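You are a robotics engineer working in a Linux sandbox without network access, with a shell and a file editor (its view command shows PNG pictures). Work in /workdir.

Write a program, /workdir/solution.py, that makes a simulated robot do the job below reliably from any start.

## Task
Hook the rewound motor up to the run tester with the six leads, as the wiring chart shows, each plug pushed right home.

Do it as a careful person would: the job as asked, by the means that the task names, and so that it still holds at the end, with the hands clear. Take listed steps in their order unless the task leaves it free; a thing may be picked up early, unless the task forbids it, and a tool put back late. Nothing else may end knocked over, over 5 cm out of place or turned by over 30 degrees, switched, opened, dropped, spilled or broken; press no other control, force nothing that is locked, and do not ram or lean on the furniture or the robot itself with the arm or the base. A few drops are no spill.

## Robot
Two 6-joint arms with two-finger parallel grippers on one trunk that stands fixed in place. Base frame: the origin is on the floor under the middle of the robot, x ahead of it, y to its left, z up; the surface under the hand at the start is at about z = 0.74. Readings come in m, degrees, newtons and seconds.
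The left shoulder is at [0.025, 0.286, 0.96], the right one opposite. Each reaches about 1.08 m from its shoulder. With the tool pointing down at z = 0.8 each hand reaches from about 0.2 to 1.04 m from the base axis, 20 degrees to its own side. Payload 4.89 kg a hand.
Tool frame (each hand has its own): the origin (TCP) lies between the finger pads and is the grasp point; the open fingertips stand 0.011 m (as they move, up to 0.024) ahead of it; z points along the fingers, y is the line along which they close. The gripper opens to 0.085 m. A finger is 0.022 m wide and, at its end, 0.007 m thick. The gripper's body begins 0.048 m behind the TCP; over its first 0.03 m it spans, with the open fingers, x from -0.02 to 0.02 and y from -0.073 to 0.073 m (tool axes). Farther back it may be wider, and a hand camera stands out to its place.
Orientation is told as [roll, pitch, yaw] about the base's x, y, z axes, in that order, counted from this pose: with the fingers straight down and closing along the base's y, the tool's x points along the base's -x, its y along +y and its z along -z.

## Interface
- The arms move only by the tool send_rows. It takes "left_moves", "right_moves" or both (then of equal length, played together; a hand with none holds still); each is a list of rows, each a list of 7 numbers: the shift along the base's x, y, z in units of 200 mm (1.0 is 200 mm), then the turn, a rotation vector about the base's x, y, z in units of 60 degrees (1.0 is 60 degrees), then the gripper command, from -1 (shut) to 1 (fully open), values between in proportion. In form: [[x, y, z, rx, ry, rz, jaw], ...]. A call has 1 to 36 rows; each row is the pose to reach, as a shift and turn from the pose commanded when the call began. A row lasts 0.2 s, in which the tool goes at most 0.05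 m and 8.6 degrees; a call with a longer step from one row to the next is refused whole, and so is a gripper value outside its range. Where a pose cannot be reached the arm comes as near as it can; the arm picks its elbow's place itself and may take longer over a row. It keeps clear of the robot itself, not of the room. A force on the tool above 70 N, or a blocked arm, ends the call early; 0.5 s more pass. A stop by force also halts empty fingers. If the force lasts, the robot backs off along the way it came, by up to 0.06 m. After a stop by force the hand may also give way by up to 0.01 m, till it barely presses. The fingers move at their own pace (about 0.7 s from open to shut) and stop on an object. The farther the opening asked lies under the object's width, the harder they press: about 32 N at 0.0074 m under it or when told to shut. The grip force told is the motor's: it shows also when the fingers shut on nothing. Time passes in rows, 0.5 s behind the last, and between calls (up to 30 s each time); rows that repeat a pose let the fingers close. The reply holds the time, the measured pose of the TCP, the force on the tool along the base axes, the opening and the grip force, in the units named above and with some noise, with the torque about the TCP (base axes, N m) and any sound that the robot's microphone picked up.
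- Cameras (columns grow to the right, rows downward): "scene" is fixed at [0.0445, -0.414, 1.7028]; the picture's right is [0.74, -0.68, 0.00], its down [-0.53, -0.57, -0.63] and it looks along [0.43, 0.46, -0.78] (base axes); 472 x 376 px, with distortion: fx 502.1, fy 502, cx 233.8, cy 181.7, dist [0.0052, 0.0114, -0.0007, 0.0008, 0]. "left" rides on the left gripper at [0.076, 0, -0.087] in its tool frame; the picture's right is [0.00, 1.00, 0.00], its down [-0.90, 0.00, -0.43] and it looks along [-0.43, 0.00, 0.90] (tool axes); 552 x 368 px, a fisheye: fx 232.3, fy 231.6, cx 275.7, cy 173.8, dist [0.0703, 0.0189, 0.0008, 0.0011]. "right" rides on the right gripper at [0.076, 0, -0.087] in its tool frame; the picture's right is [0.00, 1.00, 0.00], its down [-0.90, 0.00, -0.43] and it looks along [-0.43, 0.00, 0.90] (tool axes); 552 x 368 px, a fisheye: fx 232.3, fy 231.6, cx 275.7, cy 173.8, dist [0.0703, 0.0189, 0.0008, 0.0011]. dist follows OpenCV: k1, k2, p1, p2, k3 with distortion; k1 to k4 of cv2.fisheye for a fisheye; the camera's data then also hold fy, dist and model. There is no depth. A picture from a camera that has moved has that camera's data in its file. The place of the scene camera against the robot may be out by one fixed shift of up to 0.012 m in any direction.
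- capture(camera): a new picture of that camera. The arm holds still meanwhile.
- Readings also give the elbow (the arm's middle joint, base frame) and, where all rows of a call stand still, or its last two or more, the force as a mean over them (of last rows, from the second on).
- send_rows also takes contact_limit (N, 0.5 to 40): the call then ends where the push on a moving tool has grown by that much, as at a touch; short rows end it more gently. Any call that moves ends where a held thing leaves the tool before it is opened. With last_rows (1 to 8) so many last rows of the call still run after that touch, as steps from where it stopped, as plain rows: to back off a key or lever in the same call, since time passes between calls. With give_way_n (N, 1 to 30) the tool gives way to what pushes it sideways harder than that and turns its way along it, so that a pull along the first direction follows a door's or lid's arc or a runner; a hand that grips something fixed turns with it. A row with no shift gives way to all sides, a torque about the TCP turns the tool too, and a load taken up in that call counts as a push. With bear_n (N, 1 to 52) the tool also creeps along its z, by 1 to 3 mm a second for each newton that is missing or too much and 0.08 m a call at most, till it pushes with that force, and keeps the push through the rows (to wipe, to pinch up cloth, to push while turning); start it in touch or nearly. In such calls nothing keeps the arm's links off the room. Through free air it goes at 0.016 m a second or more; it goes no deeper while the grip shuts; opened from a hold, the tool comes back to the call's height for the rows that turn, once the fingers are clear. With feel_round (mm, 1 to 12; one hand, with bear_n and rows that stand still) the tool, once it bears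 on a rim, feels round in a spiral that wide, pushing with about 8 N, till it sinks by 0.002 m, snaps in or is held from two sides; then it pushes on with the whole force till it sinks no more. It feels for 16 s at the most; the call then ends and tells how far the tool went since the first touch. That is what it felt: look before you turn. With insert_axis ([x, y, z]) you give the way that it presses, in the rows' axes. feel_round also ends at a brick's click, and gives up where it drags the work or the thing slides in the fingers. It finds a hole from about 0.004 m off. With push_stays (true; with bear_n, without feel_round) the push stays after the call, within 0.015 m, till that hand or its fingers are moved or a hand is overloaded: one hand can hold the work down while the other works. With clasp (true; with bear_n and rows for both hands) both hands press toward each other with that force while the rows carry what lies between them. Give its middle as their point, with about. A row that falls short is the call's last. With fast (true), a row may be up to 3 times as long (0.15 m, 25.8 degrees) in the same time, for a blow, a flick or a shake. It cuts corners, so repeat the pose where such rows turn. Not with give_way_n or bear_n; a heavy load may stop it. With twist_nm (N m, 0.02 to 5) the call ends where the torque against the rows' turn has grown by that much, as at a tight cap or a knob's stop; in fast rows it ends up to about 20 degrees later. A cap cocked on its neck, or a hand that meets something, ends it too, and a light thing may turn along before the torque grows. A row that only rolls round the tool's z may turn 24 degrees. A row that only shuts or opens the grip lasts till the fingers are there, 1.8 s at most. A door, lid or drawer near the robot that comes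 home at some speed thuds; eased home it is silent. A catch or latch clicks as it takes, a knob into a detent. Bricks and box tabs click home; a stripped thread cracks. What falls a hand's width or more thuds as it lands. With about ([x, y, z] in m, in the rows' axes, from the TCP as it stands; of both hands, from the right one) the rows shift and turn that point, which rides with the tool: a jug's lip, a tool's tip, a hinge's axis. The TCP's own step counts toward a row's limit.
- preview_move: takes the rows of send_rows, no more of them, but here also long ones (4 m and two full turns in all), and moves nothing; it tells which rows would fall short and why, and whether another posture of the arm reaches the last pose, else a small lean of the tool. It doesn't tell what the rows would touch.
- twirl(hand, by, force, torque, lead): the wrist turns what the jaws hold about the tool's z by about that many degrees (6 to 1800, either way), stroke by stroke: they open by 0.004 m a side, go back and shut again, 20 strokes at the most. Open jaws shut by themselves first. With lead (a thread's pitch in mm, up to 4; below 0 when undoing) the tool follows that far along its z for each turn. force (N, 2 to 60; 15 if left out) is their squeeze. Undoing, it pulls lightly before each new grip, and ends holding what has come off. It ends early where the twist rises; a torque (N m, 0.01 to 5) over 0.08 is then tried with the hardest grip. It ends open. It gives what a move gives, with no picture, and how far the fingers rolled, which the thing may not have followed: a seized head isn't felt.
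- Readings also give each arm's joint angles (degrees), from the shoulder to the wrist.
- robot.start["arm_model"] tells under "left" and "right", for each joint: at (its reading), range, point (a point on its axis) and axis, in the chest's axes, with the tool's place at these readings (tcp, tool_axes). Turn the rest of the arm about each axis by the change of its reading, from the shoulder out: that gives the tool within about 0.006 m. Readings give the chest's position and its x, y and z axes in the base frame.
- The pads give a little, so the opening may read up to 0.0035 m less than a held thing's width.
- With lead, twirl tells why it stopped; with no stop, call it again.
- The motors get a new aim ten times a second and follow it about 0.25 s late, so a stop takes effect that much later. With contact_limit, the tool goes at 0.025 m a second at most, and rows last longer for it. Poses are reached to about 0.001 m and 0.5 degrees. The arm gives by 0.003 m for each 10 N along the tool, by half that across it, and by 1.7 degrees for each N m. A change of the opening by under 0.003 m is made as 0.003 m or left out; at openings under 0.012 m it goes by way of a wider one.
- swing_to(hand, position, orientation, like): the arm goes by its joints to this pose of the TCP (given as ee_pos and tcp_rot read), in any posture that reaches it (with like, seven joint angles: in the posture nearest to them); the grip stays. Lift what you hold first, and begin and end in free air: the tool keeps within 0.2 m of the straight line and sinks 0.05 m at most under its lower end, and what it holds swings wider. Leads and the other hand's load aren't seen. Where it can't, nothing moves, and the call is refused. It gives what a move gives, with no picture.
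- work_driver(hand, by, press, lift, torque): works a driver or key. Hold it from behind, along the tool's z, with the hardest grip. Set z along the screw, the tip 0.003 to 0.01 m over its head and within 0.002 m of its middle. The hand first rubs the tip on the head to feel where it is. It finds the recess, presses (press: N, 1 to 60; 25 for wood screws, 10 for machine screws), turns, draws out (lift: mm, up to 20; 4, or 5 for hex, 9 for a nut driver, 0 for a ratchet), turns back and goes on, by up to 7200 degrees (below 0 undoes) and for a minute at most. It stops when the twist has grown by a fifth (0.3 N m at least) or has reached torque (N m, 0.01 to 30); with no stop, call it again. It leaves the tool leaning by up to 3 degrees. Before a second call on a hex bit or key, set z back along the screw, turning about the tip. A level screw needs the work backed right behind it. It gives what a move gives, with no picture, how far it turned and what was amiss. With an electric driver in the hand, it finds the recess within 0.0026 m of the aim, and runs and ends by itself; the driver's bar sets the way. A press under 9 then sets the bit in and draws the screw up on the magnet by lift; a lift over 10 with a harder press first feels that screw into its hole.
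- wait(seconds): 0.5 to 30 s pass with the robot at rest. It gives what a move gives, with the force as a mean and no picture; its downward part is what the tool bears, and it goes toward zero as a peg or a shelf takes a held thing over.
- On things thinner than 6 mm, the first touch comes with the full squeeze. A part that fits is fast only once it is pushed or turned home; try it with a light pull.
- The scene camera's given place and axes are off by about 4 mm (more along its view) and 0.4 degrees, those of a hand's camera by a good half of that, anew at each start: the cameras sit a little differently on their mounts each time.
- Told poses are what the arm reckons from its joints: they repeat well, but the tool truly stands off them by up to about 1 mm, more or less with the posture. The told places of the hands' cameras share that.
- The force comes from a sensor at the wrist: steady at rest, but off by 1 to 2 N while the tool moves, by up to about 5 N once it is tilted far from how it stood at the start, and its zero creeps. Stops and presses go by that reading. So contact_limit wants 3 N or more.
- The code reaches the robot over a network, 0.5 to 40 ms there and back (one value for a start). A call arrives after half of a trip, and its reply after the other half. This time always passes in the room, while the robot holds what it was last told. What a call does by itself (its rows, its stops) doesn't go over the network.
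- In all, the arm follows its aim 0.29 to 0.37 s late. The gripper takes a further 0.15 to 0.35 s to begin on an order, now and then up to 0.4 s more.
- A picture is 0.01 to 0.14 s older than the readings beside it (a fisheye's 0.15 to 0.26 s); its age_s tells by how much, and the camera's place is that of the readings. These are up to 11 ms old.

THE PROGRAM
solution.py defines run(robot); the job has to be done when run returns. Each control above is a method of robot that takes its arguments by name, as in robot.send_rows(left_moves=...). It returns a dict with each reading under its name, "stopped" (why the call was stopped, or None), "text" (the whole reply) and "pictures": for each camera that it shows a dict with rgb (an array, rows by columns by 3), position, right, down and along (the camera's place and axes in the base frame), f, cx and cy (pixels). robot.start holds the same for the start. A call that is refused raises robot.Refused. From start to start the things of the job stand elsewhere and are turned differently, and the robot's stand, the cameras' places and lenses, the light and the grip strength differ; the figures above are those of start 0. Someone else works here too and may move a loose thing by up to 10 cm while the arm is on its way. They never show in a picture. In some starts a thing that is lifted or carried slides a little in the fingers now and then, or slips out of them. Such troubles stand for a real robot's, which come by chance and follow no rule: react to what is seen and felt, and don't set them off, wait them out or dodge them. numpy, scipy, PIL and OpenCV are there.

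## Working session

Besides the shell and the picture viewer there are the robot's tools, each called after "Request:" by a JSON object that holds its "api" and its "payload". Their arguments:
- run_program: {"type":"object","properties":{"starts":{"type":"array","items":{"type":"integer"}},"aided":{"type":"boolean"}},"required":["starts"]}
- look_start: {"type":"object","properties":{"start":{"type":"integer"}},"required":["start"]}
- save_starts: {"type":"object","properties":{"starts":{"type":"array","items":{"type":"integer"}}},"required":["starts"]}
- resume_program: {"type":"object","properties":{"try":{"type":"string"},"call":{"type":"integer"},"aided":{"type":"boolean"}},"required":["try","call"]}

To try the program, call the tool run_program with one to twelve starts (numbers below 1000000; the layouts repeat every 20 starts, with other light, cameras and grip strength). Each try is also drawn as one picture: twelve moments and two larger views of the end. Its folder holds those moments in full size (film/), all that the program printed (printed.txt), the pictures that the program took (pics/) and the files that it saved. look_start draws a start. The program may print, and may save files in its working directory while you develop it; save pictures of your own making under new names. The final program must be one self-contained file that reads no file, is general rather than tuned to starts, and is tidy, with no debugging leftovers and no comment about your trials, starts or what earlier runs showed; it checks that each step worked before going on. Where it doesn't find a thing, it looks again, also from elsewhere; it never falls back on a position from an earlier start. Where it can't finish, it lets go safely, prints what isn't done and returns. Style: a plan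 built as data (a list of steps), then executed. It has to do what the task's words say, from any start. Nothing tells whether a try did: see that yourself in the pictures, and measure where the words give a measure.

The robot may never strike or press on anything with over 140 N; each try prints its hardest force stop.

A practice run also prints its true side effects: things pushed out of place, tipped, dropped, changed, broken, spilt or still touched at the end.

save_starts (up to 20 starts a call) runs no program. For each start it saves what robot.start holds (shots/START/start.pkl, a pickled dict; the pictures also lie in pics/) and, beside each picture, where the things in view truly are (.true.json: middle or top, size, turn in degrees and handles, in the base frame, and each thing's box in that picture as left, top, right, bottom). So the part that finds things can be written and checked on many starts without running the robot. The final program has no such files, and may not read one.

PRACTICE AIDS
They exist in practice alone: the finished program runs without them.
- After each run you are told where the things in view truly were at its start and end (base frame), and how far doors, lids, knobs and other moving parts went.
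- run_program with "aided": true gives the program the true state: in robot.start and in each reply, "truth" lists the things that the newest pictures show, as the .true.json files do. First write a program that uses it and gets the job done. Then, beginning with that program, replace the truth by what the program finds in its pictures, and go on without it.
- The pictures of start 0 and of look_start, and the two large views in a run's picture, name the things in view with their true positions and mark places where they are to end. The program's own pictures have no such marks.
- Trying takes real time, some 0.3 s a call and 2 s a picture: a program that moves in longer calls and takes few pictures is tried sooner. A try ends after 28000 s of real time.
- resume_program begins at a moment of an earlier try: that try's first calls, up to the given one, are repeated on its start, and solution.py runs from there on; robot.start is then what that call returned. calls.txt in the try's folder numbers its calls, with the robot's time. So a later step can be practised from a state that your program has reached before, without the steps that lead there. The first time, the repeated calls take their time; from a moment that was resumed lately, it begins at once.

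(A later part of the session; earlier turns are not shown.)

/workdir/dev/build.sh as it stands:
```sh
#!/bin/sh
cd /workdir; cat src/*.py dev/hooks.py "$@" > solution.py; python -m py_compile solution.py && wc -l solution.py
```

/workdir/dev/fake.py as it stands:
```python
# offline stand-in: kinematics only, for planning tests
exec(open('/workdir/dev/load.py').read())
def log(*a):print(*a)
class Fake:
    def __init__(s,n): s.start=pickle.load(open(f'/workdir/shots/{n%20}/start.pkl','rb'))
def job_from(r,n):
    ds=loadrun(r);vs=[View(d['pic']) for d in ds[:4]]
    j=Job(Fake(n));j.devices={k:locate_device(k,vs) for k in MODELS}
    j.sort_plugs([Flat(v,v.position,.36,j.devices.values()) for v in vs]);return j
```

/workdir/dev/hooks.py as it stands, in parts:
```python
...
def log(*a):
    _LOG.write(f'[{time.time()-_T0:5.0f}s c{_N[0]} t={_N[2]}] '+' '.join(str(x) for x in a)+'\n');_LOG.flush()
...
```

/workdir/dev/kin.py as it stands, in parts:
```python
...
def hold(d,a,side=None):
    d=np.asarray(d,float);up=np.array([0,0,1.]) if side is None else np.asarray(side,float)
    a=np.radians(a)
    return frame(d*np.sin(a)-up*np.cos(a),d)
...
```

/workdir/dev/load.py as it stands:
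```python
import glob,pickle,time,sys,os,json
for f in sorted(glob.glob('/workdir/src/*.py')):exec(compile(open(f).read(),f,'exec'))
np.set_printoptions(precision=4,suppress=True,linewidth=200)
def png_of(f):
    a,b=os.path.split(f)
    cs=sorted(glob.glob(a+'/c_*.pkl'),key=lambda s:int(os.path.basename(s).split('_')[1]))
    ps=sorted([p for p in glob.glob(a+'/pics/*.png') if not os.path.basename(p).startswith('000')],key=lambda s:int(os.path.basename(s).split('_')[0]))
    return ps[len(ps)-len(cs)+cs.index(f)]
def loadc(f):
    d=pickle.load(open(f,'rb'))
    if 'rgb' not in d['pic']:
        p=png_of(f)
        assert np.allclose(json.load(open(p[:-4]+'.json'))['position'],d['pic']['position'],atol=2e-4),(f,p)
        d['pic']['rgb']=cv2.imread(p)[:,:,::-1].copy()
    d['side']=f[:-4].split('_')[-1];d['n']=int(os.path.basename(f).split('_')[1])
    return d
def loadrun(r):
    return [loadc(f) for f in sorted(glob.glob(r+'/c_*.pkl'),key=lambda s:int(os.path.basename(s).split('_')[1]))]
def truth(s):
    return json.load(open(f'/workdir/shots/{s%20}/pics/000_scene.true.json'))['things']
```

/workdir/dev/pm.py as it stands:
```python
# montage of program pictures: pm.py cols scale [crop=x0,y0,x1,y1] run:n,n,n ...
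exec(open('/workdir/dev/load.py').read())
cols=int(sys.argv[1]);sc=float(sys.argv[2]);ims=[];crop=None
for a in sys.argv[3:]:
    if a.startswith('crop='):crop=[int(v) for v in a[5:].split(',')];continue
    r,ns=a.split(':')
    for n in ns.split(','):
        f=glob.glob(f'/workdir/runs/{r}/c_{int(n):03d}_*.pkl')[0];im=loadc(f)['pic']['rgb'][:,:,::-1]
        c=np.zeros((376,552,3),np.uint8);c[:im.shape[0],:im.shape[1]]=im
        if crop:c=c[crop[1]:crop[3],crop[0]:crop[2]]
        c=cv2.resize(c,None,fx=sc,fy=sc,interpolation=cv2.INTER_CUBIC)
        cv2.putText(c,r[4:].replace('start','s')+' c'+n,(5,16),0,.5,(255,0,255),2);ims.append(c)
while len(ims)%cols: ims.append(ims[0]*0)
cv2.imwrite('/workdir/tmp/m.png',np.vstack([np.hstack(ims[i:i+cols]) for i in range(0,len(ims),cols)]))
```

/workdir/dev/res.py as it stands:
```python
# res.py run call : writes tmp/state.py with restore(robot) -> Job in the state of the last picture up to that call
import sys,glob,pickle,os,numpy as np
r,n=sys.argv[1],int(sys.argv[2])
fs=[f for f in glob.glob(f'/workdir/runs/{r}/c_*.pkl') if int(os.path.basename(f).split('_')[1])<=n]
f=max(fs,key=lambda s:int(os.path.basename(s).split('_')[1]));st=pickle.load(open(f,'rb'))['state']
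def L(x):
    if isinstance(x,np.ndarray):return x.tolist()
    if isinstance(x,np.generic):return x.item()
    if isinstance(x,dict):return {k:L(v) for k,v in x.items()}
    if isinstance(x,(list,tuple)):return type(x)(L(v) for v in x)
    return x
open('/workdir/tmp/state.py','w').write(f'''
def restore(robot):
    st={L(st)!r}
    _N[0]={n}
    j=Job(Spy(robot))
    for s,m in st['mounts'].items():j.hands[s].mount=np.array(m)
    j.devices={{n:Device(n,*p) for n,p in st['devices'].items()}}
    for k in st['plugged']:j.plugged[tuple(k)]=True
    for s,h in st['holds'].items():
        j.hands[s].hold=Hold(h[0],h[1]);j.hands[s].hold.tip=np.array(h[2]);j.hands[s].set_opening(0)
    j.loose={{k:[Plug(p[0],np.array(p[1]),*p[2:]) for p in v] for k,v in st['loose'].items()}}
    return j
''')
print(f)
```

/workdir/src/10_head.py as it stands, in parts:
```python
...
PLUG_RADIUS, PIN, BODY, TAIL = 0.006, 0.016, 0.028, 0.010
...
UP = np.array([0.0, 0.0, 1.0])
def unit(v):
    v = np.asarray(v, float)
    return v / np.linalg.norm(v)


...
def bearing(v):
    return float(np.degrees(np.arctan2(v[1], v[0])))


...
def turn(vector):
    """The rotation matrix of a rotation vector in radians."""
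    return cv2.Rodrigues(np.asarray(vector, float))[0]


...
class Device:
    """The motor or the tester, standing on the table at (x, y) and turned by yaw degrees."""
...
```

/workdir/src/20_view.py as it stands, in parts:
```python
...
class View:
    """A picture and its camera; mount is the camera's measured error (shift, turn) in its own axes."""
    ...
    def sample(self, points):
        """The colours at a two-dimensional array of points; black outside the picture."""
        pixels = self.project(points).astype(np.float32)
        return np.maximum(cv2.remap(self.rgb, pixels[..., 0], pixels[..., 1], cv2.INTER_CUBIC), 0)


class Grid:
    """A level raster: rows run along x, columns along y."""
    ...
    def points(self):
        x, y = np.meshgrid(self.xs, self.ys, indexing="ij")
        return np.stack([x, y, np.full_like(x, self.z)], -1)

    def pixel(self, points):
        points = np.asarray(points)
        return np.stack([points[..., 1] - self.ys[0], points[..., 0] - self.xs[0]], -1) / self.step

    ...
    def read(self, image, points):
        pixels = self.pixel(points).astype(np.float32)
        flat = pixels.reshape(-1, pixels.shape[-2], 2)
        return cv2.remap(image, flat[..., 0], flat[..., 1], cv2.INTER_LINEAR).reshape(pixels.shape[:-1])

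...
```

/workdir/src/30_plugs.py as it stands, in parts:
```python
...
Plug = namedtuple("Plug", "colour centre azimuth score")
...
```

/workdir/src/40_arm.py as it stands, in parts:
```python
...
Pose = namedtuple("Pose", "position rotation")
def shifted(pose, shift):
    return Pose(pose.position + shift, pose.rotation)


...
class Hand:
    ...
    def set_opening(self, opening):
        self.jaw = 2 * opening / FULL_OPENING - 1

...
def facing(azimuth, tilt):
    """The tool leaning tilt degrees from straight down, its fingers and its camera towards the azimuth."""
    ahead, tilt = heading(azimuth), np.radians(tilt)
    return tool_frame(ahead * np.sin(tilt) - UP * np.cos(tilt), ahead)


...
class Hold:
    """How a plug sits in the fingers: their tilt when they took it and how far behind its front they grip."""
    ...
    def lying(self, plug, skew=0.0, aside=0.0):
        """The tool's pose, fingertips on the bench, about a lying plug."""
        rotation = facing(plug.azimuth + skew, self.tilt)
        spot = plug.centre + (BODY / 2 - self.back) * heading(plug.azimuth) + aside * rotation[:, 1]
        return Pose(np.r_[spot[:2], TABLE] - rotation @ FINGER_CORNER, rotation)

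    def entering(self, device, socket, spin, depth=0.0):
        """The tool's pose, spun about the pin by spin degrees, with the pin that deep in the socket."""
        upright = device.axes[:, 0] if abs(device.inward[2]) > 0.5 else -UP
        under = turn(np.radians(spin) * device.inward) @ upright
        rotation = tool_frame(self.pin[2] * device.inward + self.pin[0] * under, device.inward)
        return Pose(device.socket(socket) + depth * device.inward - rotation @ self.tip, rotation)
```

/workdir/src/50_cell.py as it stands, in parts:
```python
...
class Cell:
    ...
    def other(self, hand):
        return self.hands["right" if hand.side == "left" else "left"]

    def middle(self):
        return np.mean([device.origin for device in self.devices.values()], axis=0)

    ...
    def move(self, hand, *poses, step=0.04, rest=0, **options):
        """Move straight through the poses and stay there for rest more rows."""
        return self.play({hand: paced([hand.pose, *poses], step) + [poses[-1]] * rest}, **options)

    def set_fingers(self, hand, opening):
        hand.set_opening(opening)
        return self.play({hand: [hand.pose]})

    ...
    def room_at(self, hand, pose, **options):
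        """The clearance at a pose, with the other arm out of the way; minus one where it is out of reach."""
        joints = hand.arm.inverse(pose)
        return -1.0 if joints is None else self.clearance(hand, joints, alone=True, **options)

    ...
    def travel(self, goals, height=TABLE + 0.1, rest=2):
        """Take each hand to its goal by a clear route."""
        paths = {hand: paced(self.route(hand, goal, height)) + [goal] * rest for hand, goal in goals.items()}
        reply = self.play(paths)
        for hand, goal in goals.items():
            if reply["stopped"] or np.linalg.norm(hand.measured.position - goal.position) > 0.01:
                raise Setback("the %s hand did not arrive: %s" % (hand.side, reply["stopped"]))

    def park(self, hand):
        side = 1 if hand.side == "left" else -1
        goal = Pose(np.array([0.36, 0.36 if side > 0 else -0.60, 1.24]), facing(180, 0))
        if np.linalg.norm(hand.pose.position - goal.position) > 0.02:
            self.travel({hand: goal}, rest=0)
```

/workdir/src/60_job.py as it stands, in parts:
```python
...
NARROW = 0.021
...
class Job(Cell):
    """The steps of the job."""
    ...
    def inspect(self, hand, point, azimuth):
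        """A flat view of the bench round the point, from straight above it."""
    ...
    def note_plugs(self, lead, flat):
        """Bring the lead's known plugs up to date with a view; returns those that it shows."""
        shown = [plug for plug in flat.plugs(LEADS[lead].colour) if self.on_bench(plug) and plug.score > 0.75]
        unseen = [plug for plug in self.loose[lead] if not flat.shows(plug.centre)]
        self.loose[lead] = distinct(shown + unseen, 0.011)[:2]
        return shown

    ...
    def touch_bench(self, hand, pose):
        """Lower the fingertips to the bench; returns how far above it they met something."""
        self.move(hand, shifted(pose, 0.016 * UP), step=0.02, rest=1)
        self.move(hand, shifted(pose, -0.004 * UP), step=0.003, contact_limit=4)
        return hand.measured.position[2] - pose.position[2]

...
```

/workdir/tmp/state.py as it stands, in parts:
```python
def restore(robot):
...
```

```bash
cd /workdir && for s in 1 3 4 7; do echo "== $s"; grep -E "=====|SETBACK|grasp |cap scene|home" runs/008_start$s/log.txt | sed -E 's/^\[ *[0-9]+s (c[0-9]+) t=[0-9.]+\] /\1 /; s/Plug\(colour=.([a-z]+)., centre=array\(\[([^]]*)\]\), azimuth=(np.float64\()?([-0-9]+)[^ ]* .*/\1 \2 \4/' | cut -c1-70 | tr '\n' ';' | sed 's/=====/\n/g' | cut -c1-230; done
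```

```text
== 1
c24 
 red t;c26 grasp left 0.57 red  0.5948, -0.0507,  0.746  75;c40 home False 0.0124996733849736;c42 SETBACK red tester the plug did not go home;c45 grasp left 5.05 red  0.5783, -0.0187,  0.746  63;c52 SETBACK red tester the fingers 
 red m;c54 grasp left 2.42 red  0.5848, -0.0159,  0.746  44;c58 SETBACK red motor something is under the fingers;c60 grasp left 2.22 red  0.5847, -0.0162,  0.746  45;c64 SETBACK red motor something is under the fingers;c66 cap sce
 yellow t;c68 grasp right 0.7 yellow 0.5134, 0.0361, 0.746  -84;c82 home True 0.017102559414522833;c86 
 yellow m;c88 SETBACK yellow motor the plug is not where it was;c88 SETBACK yellow motor no plug of the lead can be taken;c90 cap scene;c90 
 blue t;c92 grasp right 0.8 blue  0.6525, -0.3909,  0.746  -146;c106 home False 0.010264775587407802;c108 SETBACK blue tester the plug did not go home;c111 grasp right 0.31 blue  0.6242, -0.5027,  0.746  -79;c126 home True 0.01637
 blue m;c130 SETBACK blue motor no plug of the lead can be taken;c130 SETBACK blue motor no plug of the lead can be taken;c132 cap scene;c132 
 green t;c134 grasp right 0.82 green 0.5494, 0.0836, 0.746  -101;c148 home False 0.012360181544691663;c150 SETBACK green tester the plug did not go home;c153 grasp left 0.12 green 0.6225, 0.0594, 0.746  30;c168 home True 0.0155214
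 green m;c172 SETBACK green motor no plug of the lead can be taken;c172 SETBACK green motor no plug of the lead can be taken;c174 cap scene;c174 
 first white t;c176 grasp left 8.43 white  0.488 , -0.0919,  0.746  113;c180 SETBACK first white tester something is under the fingers;c182 grasp left 1.06 white  0.4602, -0.1007,  0.746  108;c197 home False 0.01369417088596746;c1
 first white m;c202 grasp left 12.9 white  0.4908, -0.0919,  0.746  111;c217 home False 0.010777605326510509;c219 SETBACK first white motor the plug did not go home;c220 SETBACK first white motor no plug of the lead can be taken;c
 second white m;c224 grasp left 0.13 white 0.6172, 0.3911, 0.746  -166;c237 home True 0.016167661637272568;c241 
 second white t;c243 grasp left 2.01 white 0.638 , 0.3179, 0.746  127;c256 home False 0.0008189608901317041;c258 SETBACK second white tester the plug did not go home;c259 SETBACK second white tester no plug of the lead can be take
== 3
c24 
 red t;c26 grasp left 0.98 red  0.5088, -0.0745,  0.746  121;c41 home True 0.015592260024567903;c45 
 red m;c47 grasp left 1.98 red  0.6248, -0.0365,  0.746  -3;c54 SETBACK red motor the fingers missed the plug;c56 grasp left 1.95 red  0.6235, -0.0416,  0.746  -6;c63 SETBACK red motor the fingers missed the plug;c65 cap scene;c65
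 yellow t;c67 grasp right 0.69 yellow 0.4548, 0.1002, 0.746  -87;c81 home True 0.013845048702883922;c85 
 yellow m;c87 SETBACK yellow motor the plug is not where it was;c87 SETBACK yellow motor no plug of the lead can be taken;c89 cap scene;c89 
 blue t;c91 grasp right 0.82 blue  0.445 , -0.4109,  0.746  -174;c106 home False 0.015046586685031062;c108 SETBACK blue tester the plug did not go home;c111 grasp right 0.9 blue  0.4423, -0.3562,  0.746  167;c126 home True 0.01530
 blue m;c130 SETBACK blue motor no plug of the lead can be taken;c130 SETBACK blue motor no plug of the lead can be taken;c132 cap scene;c132 
 green t;c134 grasp right 0.79 green 0.506 , 0.0463, 0.746  -110;c138 SETBACK green tester something is under the fingers;c140 grasp right 0.78 green 0.5092, 0.0455, 0.746  -108;c155 home False 0.012498323672380154;c157 SETBACK gr
 green m;c161 SETBACK green motor the plug is not where it was;c161 SETBACK green motor no plug of the lead can be taken;c163 cap scene;c163 
 first white t;c165 grasp left 1.04 white  0.4472, -0.1369,  0.746  128;c180 home False 0.011187507095923924;c182 SETBACK first white tester the plug did not go home;c186 grasp left 0.96 white  0.4262, -0.1681,  0.746  120;c187 SE
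 first white m;c189 grasp left 0.35 white  0.4249, -0.1699,  0.746  120;c189 SETBACK first white motor no clear way for the left hand;c191 grasp left 0.35 white  0.4247, -0.1696,  0.746  120;c191 SETBACK first white motor no clear
 second white m;c195 grasp left 0.29 white 0.528, 0.39 , 0.746 -150;c210 home True 0.016325718837733483;c214 
 second white t;c216 grasp left 1.86 white 0.5665, 0.3168, 0.746  132;c224 SETBACK second white tester the left hand did not arrive: stopped;c225 SETBACK second white tester no plug of the lead can be taken;c227 cap scene;
== 4
c24 
 red t;c26 grasp left 1.27 red  0.5361, -0.0422,  0.746  87;c40 home True 0.016960568354142152;c44 
 red m;c46 grasp left 1.61 red  0.4921, -0.0382,  0.746  72;c59 home True 0.017871858442148003;c65 cap scene;c65 
 yellow t;c67 grasp left 7.9 yellow 0.5584, 0.2416, 0.746  -88;c83 home True 0.016032801057506305;c87 
 yellow m;c90 grasp left 5.83 yellow 0.5217, 0.2221, 0.746  159;c103 home False 0.0039366781806641216;c105 SETBACK yellow motor the plug did not go home;c106 SETBACK yellow motor no plug of the lead can be taken;c108 cap scene;c10
 blue t;c110 grasp right 0.92 blue  0.5716, -0.2852,  0.746  155;c124 home False 0.016379067713444287;c126 SETBACK blue tester the plug did not go home;c129 grasp right 1.91 blue  0.5331, -0.2297,  0.746  -150;c143 home False 0.01
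 blue m;c146 SETBACK blue motor no plug of the lead can be taken;c146 SETBACK blue motor no plug of the lead can be taken;c148 cap scene;c148 
 green t;c150 grasp right 1.66 green 0.5438, 0.0806, 0.746  -75;c165 home False 0.014964405400383959;c167 SETBACK green tester the plug did not go home;c170 grasp right 0.39 green 0.5086, 0.0568, 0.746  -45;c185 home False 0.01547
 green m;c188 SETBACK green motor no plug of the lead can be taken;c188 SETBACK green motor no plug of the lead can be taken;c190 cap scene;c190 
 first white t;c192 grasp left 0.75 white 0.4474, 0.1394, 0.746  114;c205 home False 0.00047593403515085647;c207 SETBACK first white tester the plug did not go home;c210 grasp left 0.71 white 0.4124, 0.1181, 0.746  99;c224 home Fa
 first white m;c227 SETBACK first white motor no plug of the lead can be taken;c227 SETBACK first white motor no plug of the lead can be taken;c229 cap scene;c229 
 second white m;c231 grasp left 0.14 white 0.5801, 0.5293, 0.746  -165;c244 home False 0.0034674216180876627;c246 SETBACK second white motor the plug did not go home;c249 SETBACK second white motor the plug is not where it was;c24
 second white t;c249 SETBACK second white tester no plug of the lead can be taken;c249 SETBACK second white tester no plug of the lead can be taken;c251 cap scene;
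== 7
c28 
 red t;c30 grasp left 0.86 red  0.4363, -0.1929,  0.746  93;c44 home True 0.01482530000319002;c48 
 red m;c50 grasp left 0.29 red  0.4955, -0.1892,  0.746  9;c63 home True 0.012935644765983745;c69 cap scene;c69 
 yellow t;c71 grasp right 0.77 yellow 0.3057, 0.1054, 0.746  -97;c85 home True 0.017234544419638;c89 
 yellow m;c92 grasp left 0.98 yellow 0.3539, 0.0919, 0.746  52;c107 home True 0.01571020878284135;c113 cap scene;c113 
 blue t;c115 grasp right 0.81 blue  0.4567, -0.3882,  0.746  -169;c130 home True 0.016968187663782913;c134 
 blue m;c136 grasp left 1.73 blue  0.4177, -0.3449,  0.746  -139;c152 home True 0.015920455666028288;c158 cap scene;c158 
 green t;c160 grasp right 0.77 green 0.374 , 0.0298, 0.746  -96;c174 home True 0.017474931139023125;c178 
 green m;c181 grasp left 5.75 green 0.4433, 0.0166, 0.746  33;c196 home True 0.01821491527077146;c202 cap scene;c202 
 first white t;c204 grasp left 0.74 white  0.3673, -0.0924,  0.746  108;c219 home False 0.024713242938596388;c221 SETBACK first white tester the plug did not go home;c222 SETBACK first white tester no plug of the lead can be taken
 first white m;c222 SETBACK first white motor no plug of the lead can be taken;c222 SETBACK first white motor no plug of the lead can be taken;c224 cap scene;c224 
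 second white m;c226 grasp left 1.37 white 0.4854, 0.4067, 0.746  -176;c241 home True 0.01616165334749653;c245 
 second white t;c247 grasp left 1.82 white 0.4894, 0.3184, 0.746  132;c262 home False 0.023994516592132448;c264 SETBACK second white tester the plug did not go home;c265 SETBACK second white tester no plug of the lead can be taken
```

```bash
cd /workdir && python dev/pm.py 3 1.1 008_start7:158,160,202,204,181,247 008_start4:65,108,150
```

```text
(no output)
```

View /workdir/tmp/m.png

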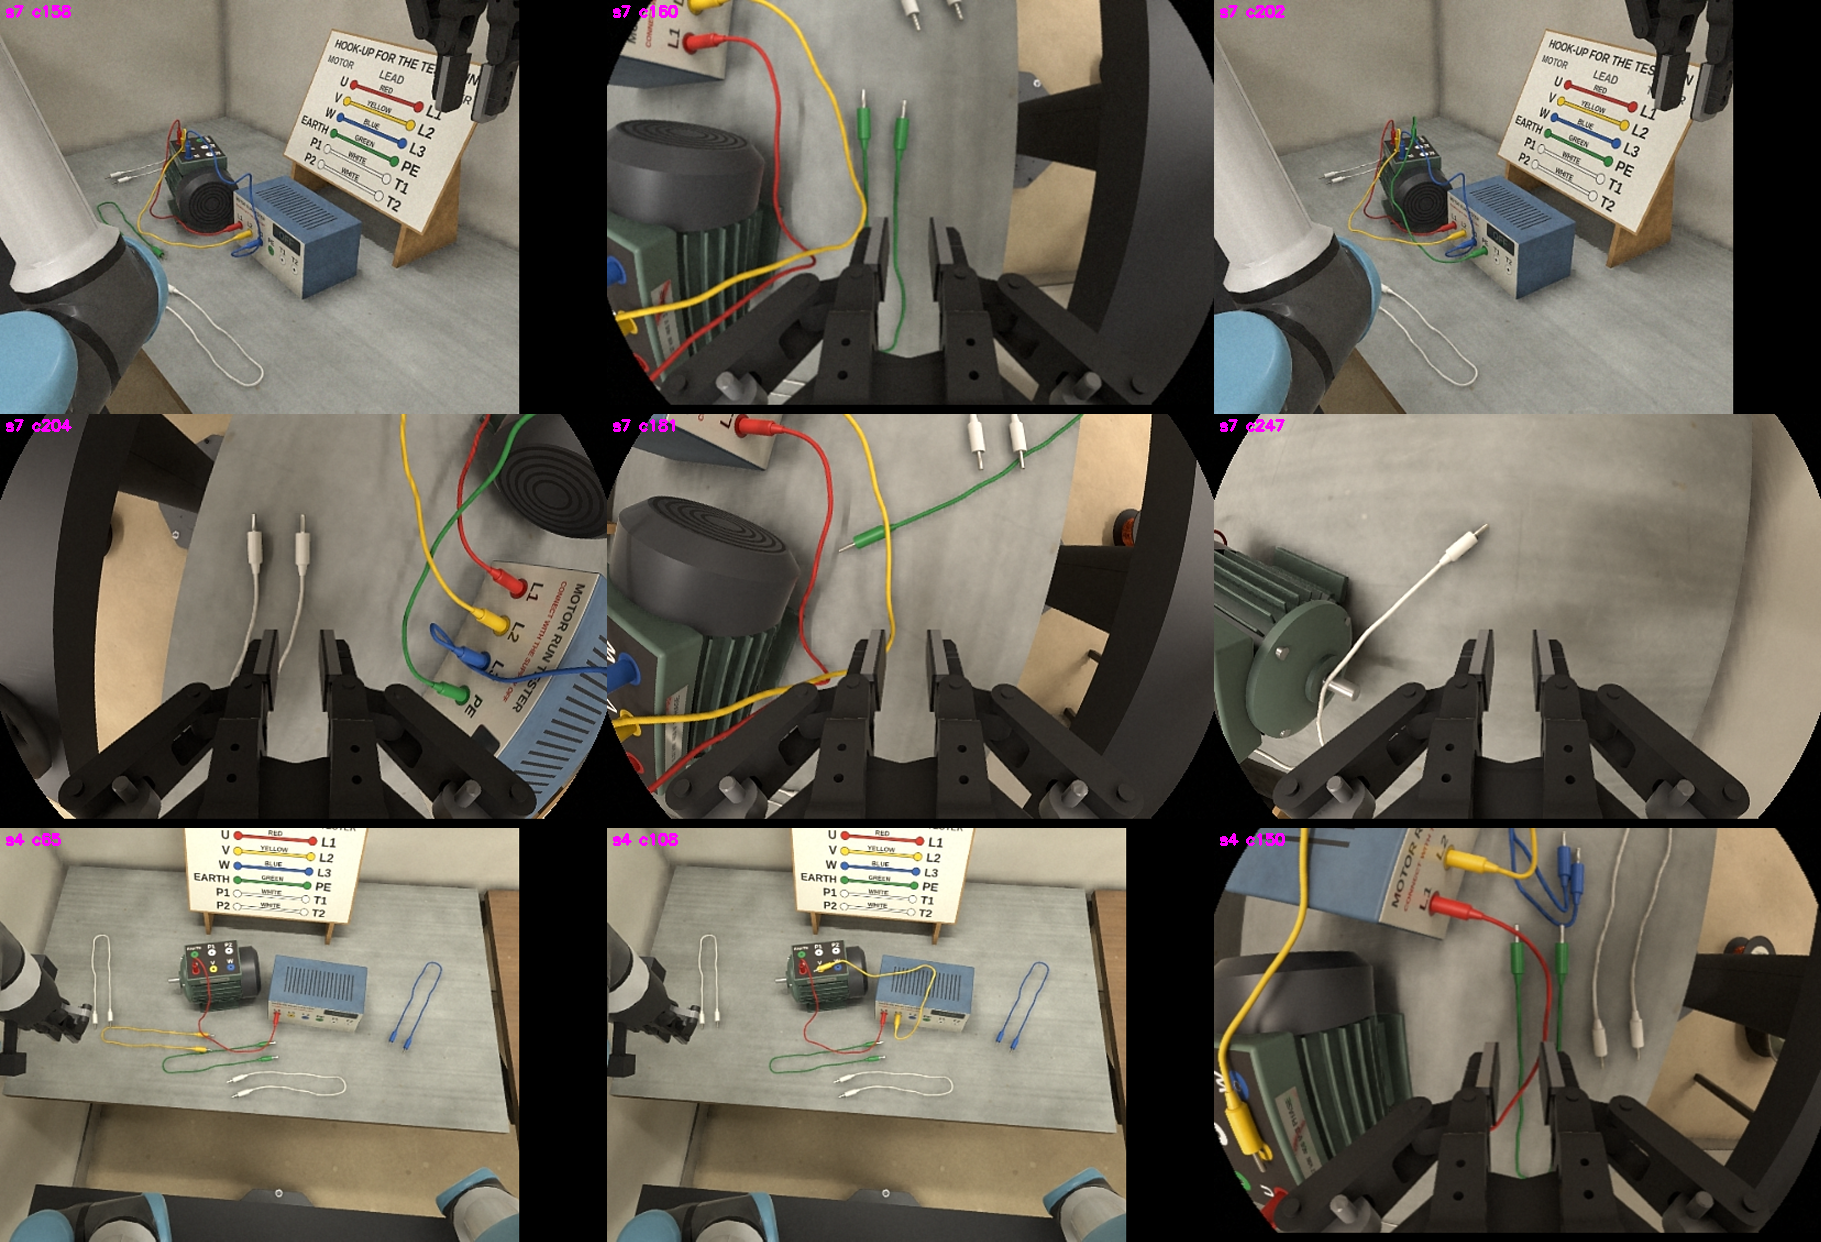

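```bash
cd /workdir && cat > tmp/t3.py <<'E'
exec(open('/workdir/dev/fake.py').read())
L=pickle.load(open('tmp/lay.pkl','rb'))
def mk(s):
    j=Job(Fake(s));j.devices={n:Device(n,*p) for n,p in L[s][0].items()};return j
if __name__=='__main__':
  print('right arm at motor, spins -90..60 step 15 (x=ok), in order')
  for s in L:
    j=mk(s);m=j.devices['motor'];t=j.devices['tester'];h=Hold(45,.02);out=[]
    for so in m.model.sockets:
        o=''
        for sp in range(-90,61,15):
            r=j.room_at(j.hands['right'],h.entering(m,so,sp,PIN),fingers=False);r2=j.room_at(j.hands['right'],h.entering(m,so,sp,-.075))
            o+='.' if min(r,r2)<-.5 else 'x' if min(r,r2)>.004 else 'c'
        out.append(o);j.plugged['motor',so]=1
    j.plugged={}
    o2=[]
    for so in ('L1','PE','T1','T2'):
        o=''
        for sp in range(-45,46,15):
            r=j.room_at(j.hands['right'],h.entering(t,so,sp,PIN),fingers=False)
            o+='.' if r<-.5 else 'x' if r>.004 else 'c'
        o2.append(o)
    mid=j.middle();o3=''
    for y in (-.36,-.40,-.44,-.48,-.52):
        o3+='x' if j.room_at(j.hands['left'],h.lying(Plug('r',mid+[-.14,y,0],-90,1)))>-.5 else '.'
    print('%2d'%s,*out,'|',*o2,'|',o3)
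E
python tmp/t3.py
```

```text
right arm at motor, spins -90..60 step 15 (x=ok), in order
 0 xxxxxxxxx.. xxxxxxxxxc. xxxxxxxxxcc xcxcccccc.. xcxccccccc. xxxcccccccc | xxxxxxx x..xxxx x...xxx xx...xx | xxxxx
 1 xxxxxxxxxxx xxxxxxxxxcc xxxxxxxxxcc xcxccccccc. xcxcccccccc xxxcccccccc | ..xxxxx x..xxxx x...xxx xx..xxx | xxxx.
 2 xxxxxxxxxxx xxxxxxxxxcc xxxxxxxxxcc xcxccccccc. xcxcccccccc xxxcccccccc | x...xxx xxx...x xxxx... xxxxx.. | xxxx.
 3 xxxxxxxxx.. xxxxxxxxxc. xxxxxxxxxcc xcxcccccc.. xcxccccccc. xxxccccccc. | cccxxxx .xxxxxx ..xxxxx ...xxxx | xxxxx
 4 xxxxxxxxx.. xxxxxxxxxc. xxxxxxxxxc. xcxcccccc.. xcxcccccc.. xxxccccccc. | xxxxxxx xxxxxxx xxxxxxx xxxxxxx | xxxxx
 5 xxxxxxxxxx. xxxxxxxxxcc xxxxxxxxxcc xcxccccccc. xcxcccccccc xxxcccccccc | ccccxxx ..xxxxx x..xxxx x...xxx | xxxx.
 6 xxxxxxxxxxx xxxxxxxxxcc xxxxxxxxxcc xcxccccccc. xcxcccccccc xxxcccccccc | cxxxxxx ..xxxxx ...xxxx x...xxx | xxx..
 7 xxxxxxxxx.. xxxxxxxxxc. xxxxxxxxxcc xcxcccccc.. xcxccccccc. xxxcccccccc | cccxxxx xxxxxxx .xxxxxx ...xxxx | xxxxx
 8 xxxxxxxxxx. xxxxxxxxxcc xxxxxxxxxcc xcxccccccc. xcxccccccc. xxxcccccccc | ccccxxx xxxxxxx .xxxxxx ..xxxxx | xxxxx
 9 xxxxxxxxxxx xxxxxxxxxcc xxxxxxxxxcc xcxccccccc. xcxcccccccc xxxcccccccc | xxxxxxx xxxxxxx xxxxxxx ..xxxxx | xxxxx
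10 xxxxxxxx... xxxxxxxxx.. xxxxxxxxxc. xcxccccc... xcxccccc... xxxcccccc.. | .cccxxx x..xxxx x..xxxx xx..xxx | xxxx.
11 xxxxxxxx... xxxxxxxx... xxxxxxxxx.. xcxcccc.... xcxccccc... xxxcccccc.. | xxxxxxx .xxxxxx ..xxxxx ..xxxxx | xxxxx
12 xxxxxxxxx.. xxxxxxxxx.. xxxxxxxxxc. xcxccccc... xcxcccccc.. xxxcccccc.. | cccxxxx xxxxxxx xxxxxxx xxxxxxx | xxxxx
13 xxxxxxxxxx. xxxxxxxxxcc xxxxxxxxxcc xcxccccccc. xcxcccccccc xxxcccccccc | cccccxx xxxxxxx xxxxxxx xxxxxxx | xxxxx
14 xxxxxxxxxxx xxxxxxxxxcc xxxxxxxxxcc xcxcccccccx xcxcccccccc xxxcccccccc | xxxxxxx x...xxx x....xx xx..... | xxxxx
15 xxxxxxxxxx. xxxxxxxxxcc xxxxxxxxxcc xcxccccccc. xcxccccccc. xxxcccccccc | .cxxxxx x..xxxx x...xxx xx..xxx | xxxx.
```

```bash
cd /workdir && python dev/res.py 008_start4 26 && cat > dev/e9.py <<'E'
def swung(hand,pose,position):
    ax=hand.arm.points[0];a=bearing(position-ax)-bearing(pose.position-ax)
    return Pose(position,turn(np.radians(a)*UP)@pose.rotation)
def run(robot):
    j=restore(robot);d=j.devices['tester'];cap=lambda:j.robot.capture(camera='scene');mid=j.middle()
    for side,lead,lanes in (('right','red',[('L1',-.14,-.46),('T2',-.12,-.46),('L1',-.14,-.46),('T2',-.05,-.47),('PE',-.14,-.47),('T2',-.14,-.46)]),
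                            ('left','first white',[('L1',-.18,.36),('T2',-.19,.16),('PE',-.19,.24),('T2',-.19,.16)])):
        h=j.hands[side];j.park(j.other(h));hold=Hold(45,.02)
        p=j.loose[lead][0]
        fl=j.inspect(h,p.centre,p.azimuth);p=min(j.note_plugs(lead,fl),key=lambda p:p.centre[0])
        pose=hold.lying(p);h.set_opening(NARROW);j.travel({h:shifted(pose,.06*UP)},rest=0);j.touch_bench(h,pose);j.move(h,shifted(h.pose,.0008*UP));j.set_fingers(h,0);h.hold=hold
        j.move(h,shifted(h.pose,.15*UP))
        for so,x,y in lanes:
            g=hold.entering(d,so,15 if side=='right' else 0,-.05)
            B=mid+[x,y,0];way=unit((g.position-B)*[1,1,0]);P=B-.04*way+[.04,0,0]
            top=swung(h,g,P+.58*UP)
            j.travel({h:top},height=1.30,rest=5)
            log('lane',so,B);cap()
            j.move(h,swung(h,g,P+.52*UP),swung(h,g,P+.06*way+.49*UP),shifted(g,[-.03,0,.09]),g,step=.03,rest=3);cap()
            j.move(h,shifted(g,[-.03,0,.15]))
        j.travel({h:swung(h,g,mid+[-.1,-.5 if side=='right' else .3,.58])},height=1.3)
        if side=='right':
            j.travel({h:Pose(mid+[.15,-.52,.06],facing(-60,45))},height=1.3);j.set_fingers(h,NARROW);h.hold=None;j.move(h,shifted(h.pose,.1*UP))
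E
dev/build.sh tmp/state.py dev/e9.py
```

```text
/workdir/runs/008_start4/c_026_left.pkl
1088 solution.py
```

Request:
{"api": "resume_program", "payload": {"try": "008_start4", "call": 26}}

```text
start 4: the program ran to its end; ended at 238 s after 74 calls; force stops 0; side effects: test lead5 a is still touched; picture: runs/013_start4/film.png
truly, at the start (base frame, m): red lead middle [0.509, -0.188, 0.742]; red plug middle [0.496, -0.038, 0.746], turned 177.0 degrees; red plug middle [0.536, -0.04, 0.746], turned -2.0 degrees; yellow lead middle [0.54, 0.387, 0.742]; yellow plug middle [0.558, 0.237, 0.746], turned -1.0 degrees; yellow plug middle [0.518, 0.237, 0.746], turned -180.0 degrees; blue lead middle [0.713, -0.33, 0.742]; blue plug middle [0.568, -0.286, 0.746], turned -115.0 degrees; blue plug middle [0.585, -0.249, 0.746], turned 66.0 degrees; green lead middle [0.492, 0.217, 0.742]; green plug middle [0.545, 0.075, 0.746], turned 13.0 degrees; green plug middle [0.506, 0.067, 0.746], turned -166.0 degrees; white lead middle [0.458, -0.012, 0.742]; white plug middle [0.41, 0.125, 0.746], turned -156.0 degrees; white plug middle [0.447, 0.141, 0.746], turned 25.0 degrees; white lead middle [0.727, 0.544, 0.742]
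truly, at the end (base frame, m): red lead middle [0.789, -0.372, 0.747]; red plug middle [0.815, -0.432, 0.748], turned 137.0 degrees; red plug middle [0.947, -0.4, 0.746], turned -90.0 degrees; yellow lead middle [0.54, 0.387, 0.742]; yellow plug middle [0.558, 0.237, 0.746], turned -1.0 degrees; yellow plug middle [0.518, 0.237, 0.746], turned -180.0 degrees; blue lead middle [0.713, -0.329, 0.742]; blue plug middle [0.568, -0.285, 0.746], turned 66.0 degrees; blue plug middle [0.585, -0.249, 0.746], turned 65.0 degrees; green lead middle [0.492, 0.217, 0.742]; green plug middle [0.545, 0.075, 0.746], turned 13.0 degrees; green plug middle [0.506, 0.066, 0.746], turned -167.0 degrees; white lead middle [0.52, 0.416, 1.07]; white plug middle [0.563, 0.403, 1.3], turned 114.0 degrees; white plug middle [0.54, 0.474, 0.802], turned 38.0 degrees; white lead middle [0.727, 0.544, 0.742]
```

```bash
cd /workdir && grep -E "lane|reach|stopp" runs/013_start4/log.txt | cut -c1-150; ns=$(ls runs/013_start4/c_*scene.pkl | sed -E 's/.*c_0*([0-9]+)_.*/\1/' | tr '\n' ',' | sed 's/,$//'); python dev/pm.py 4 .85 013_start4:$ns; tail -1 runs/013_start4/log.txt | cut -c1-40; head -1 runs/013_start4/log.txt | cut -c1-40
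```

```text
[   44s c32 t=65.3]   send R7 p=[0.4962, -0.0541, 0.7678] r=[-0.3, 45.1, -93.3] F=[0.9, -0.8, 2.5] o=0.0216 {'contact_limit': 4} ["stopped in row 7 (r
[   75s c37 t=79.8] lane L1 [ 0.5095 -0.3697  0.74  ]
[  110s c42 t=93.5] lane T2 [ 0.5295 -0.3697  0.74  ]
[  139s c47 t=105.5] lane L1 [ 0.5095 -0.3697  0.74  ]
[  167s c52 t=119.5] lane T2 [ 0.5995 -0.3797  0.74  ]
[  202s c57 t=131.9] lane PE [ 0.5095 -0.3797  0.74  ]
[  232s c62 t=144.6] lane T2 [ 0.5095 -0.3697  0.74  ]
[  283s c76 t=176.5]   send L7 p=[0.4181, 0.1091, 0.765] r=[0.0, 44.8, -65.2] F=[-1.3, -0.6, 3.0] o=0.0208 {'contact_limit': 4} ["stopped in row 7 (le
[  303s c80 t=186.2] lane L1 [0.4695 0.4503 0.74  ]
[  333s c85 t=198.6] lane T2 [0.4595 0.2503 0.74  ]
[  365s c90 t=212.1] lane PE [0.4595 0.3303 0.74  ]
[  399s c95 t=224.8] lane T2 [0.4595 0.2503 0.74  ]
[  429s c100 t=237.9]   send L24 p=[0.54
[   35s c27 t=55.6]   send L15 p=[0.3599
```

View /workdir/tmp/m.png

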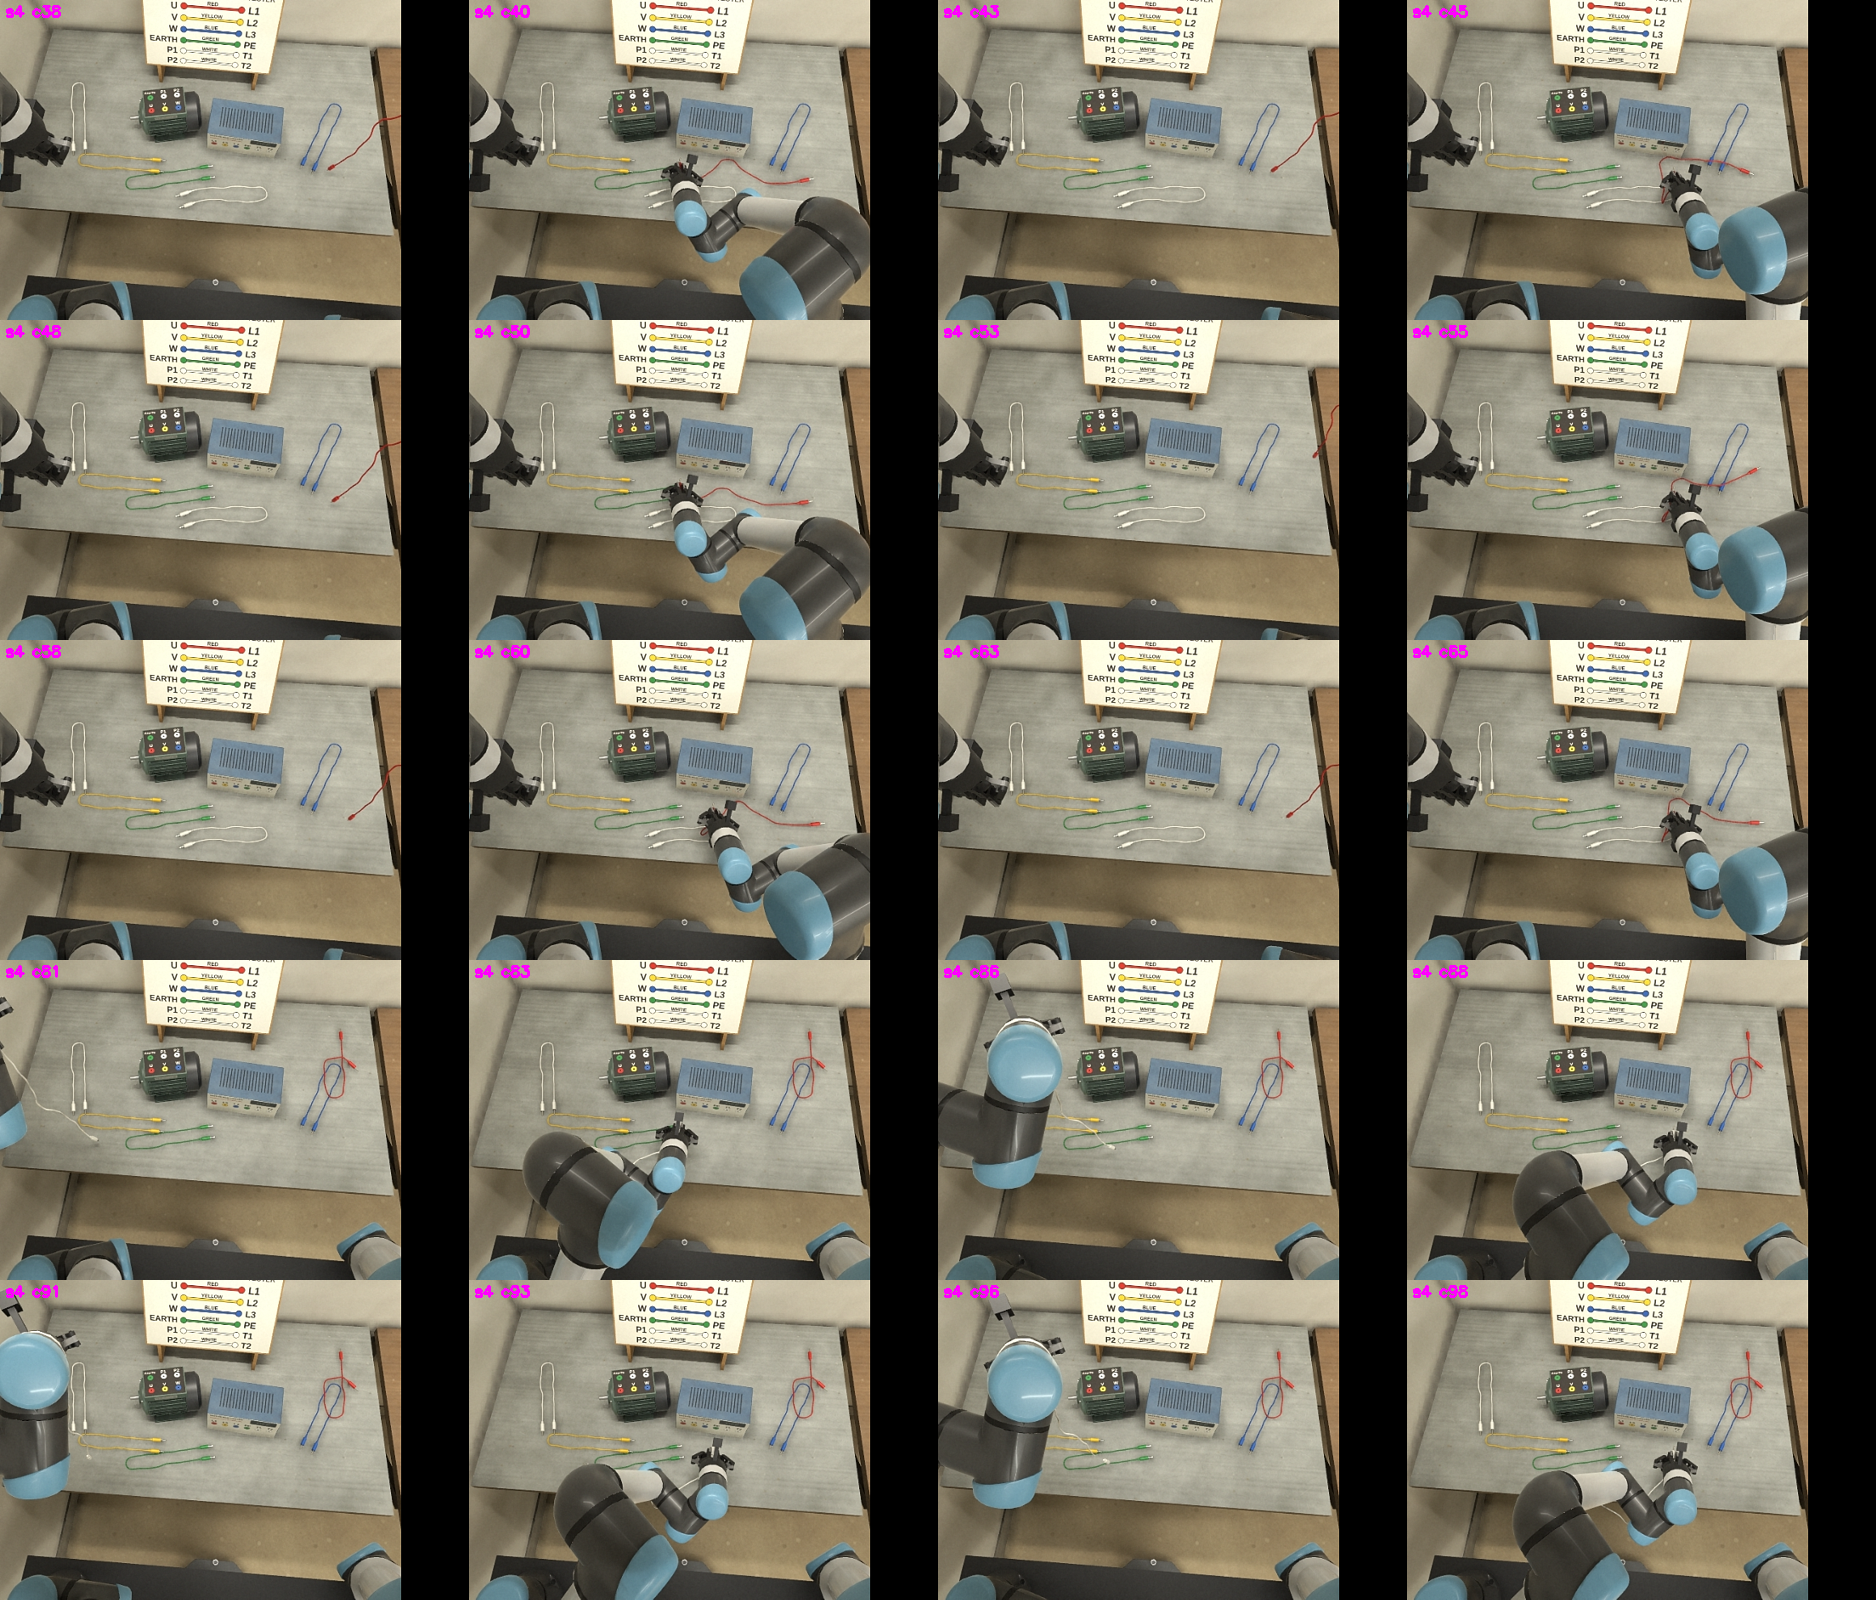

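```bash
cd /workdir && cat > tmp/t4.py <<'E'
exec(open('/workdir/dev/load.py').read())
ims=[]
for n in (40,45,50,55,60,65):
    d=loadc(glob.glob(f'runs/013_start4/c_{n:03d}_*.pkl')[0]);v=View(d['pic'])
    g=Grid((.36,.72),(-.54,.1),.746,.0011);im=np.clip(v.sample(g.points()),0,255).astype(np.uint8)[:,:,::-1].copy()
    for x in(.4,.5,.6,.7):r=int(g.pixel(np.array([x,0,0]))[1]);cv2.line(im,(0,r),(999,r),(255,0,255),1)
    for y in(-.5,-.4,-.3,-.2):c=int(g.pixel(np.array([0,y,0]))[0]);cv2.line(im,(c,0),(c,999),(255,0,255),1)
    ims.append(im[::-1,::-1])
cv2.imwrite('tmp/m.png',np.vstack([np.hstack(ims[i:i+3]) for i in(0,3)]))
E
python tmp/t4.py
```

```text
(no output)
```

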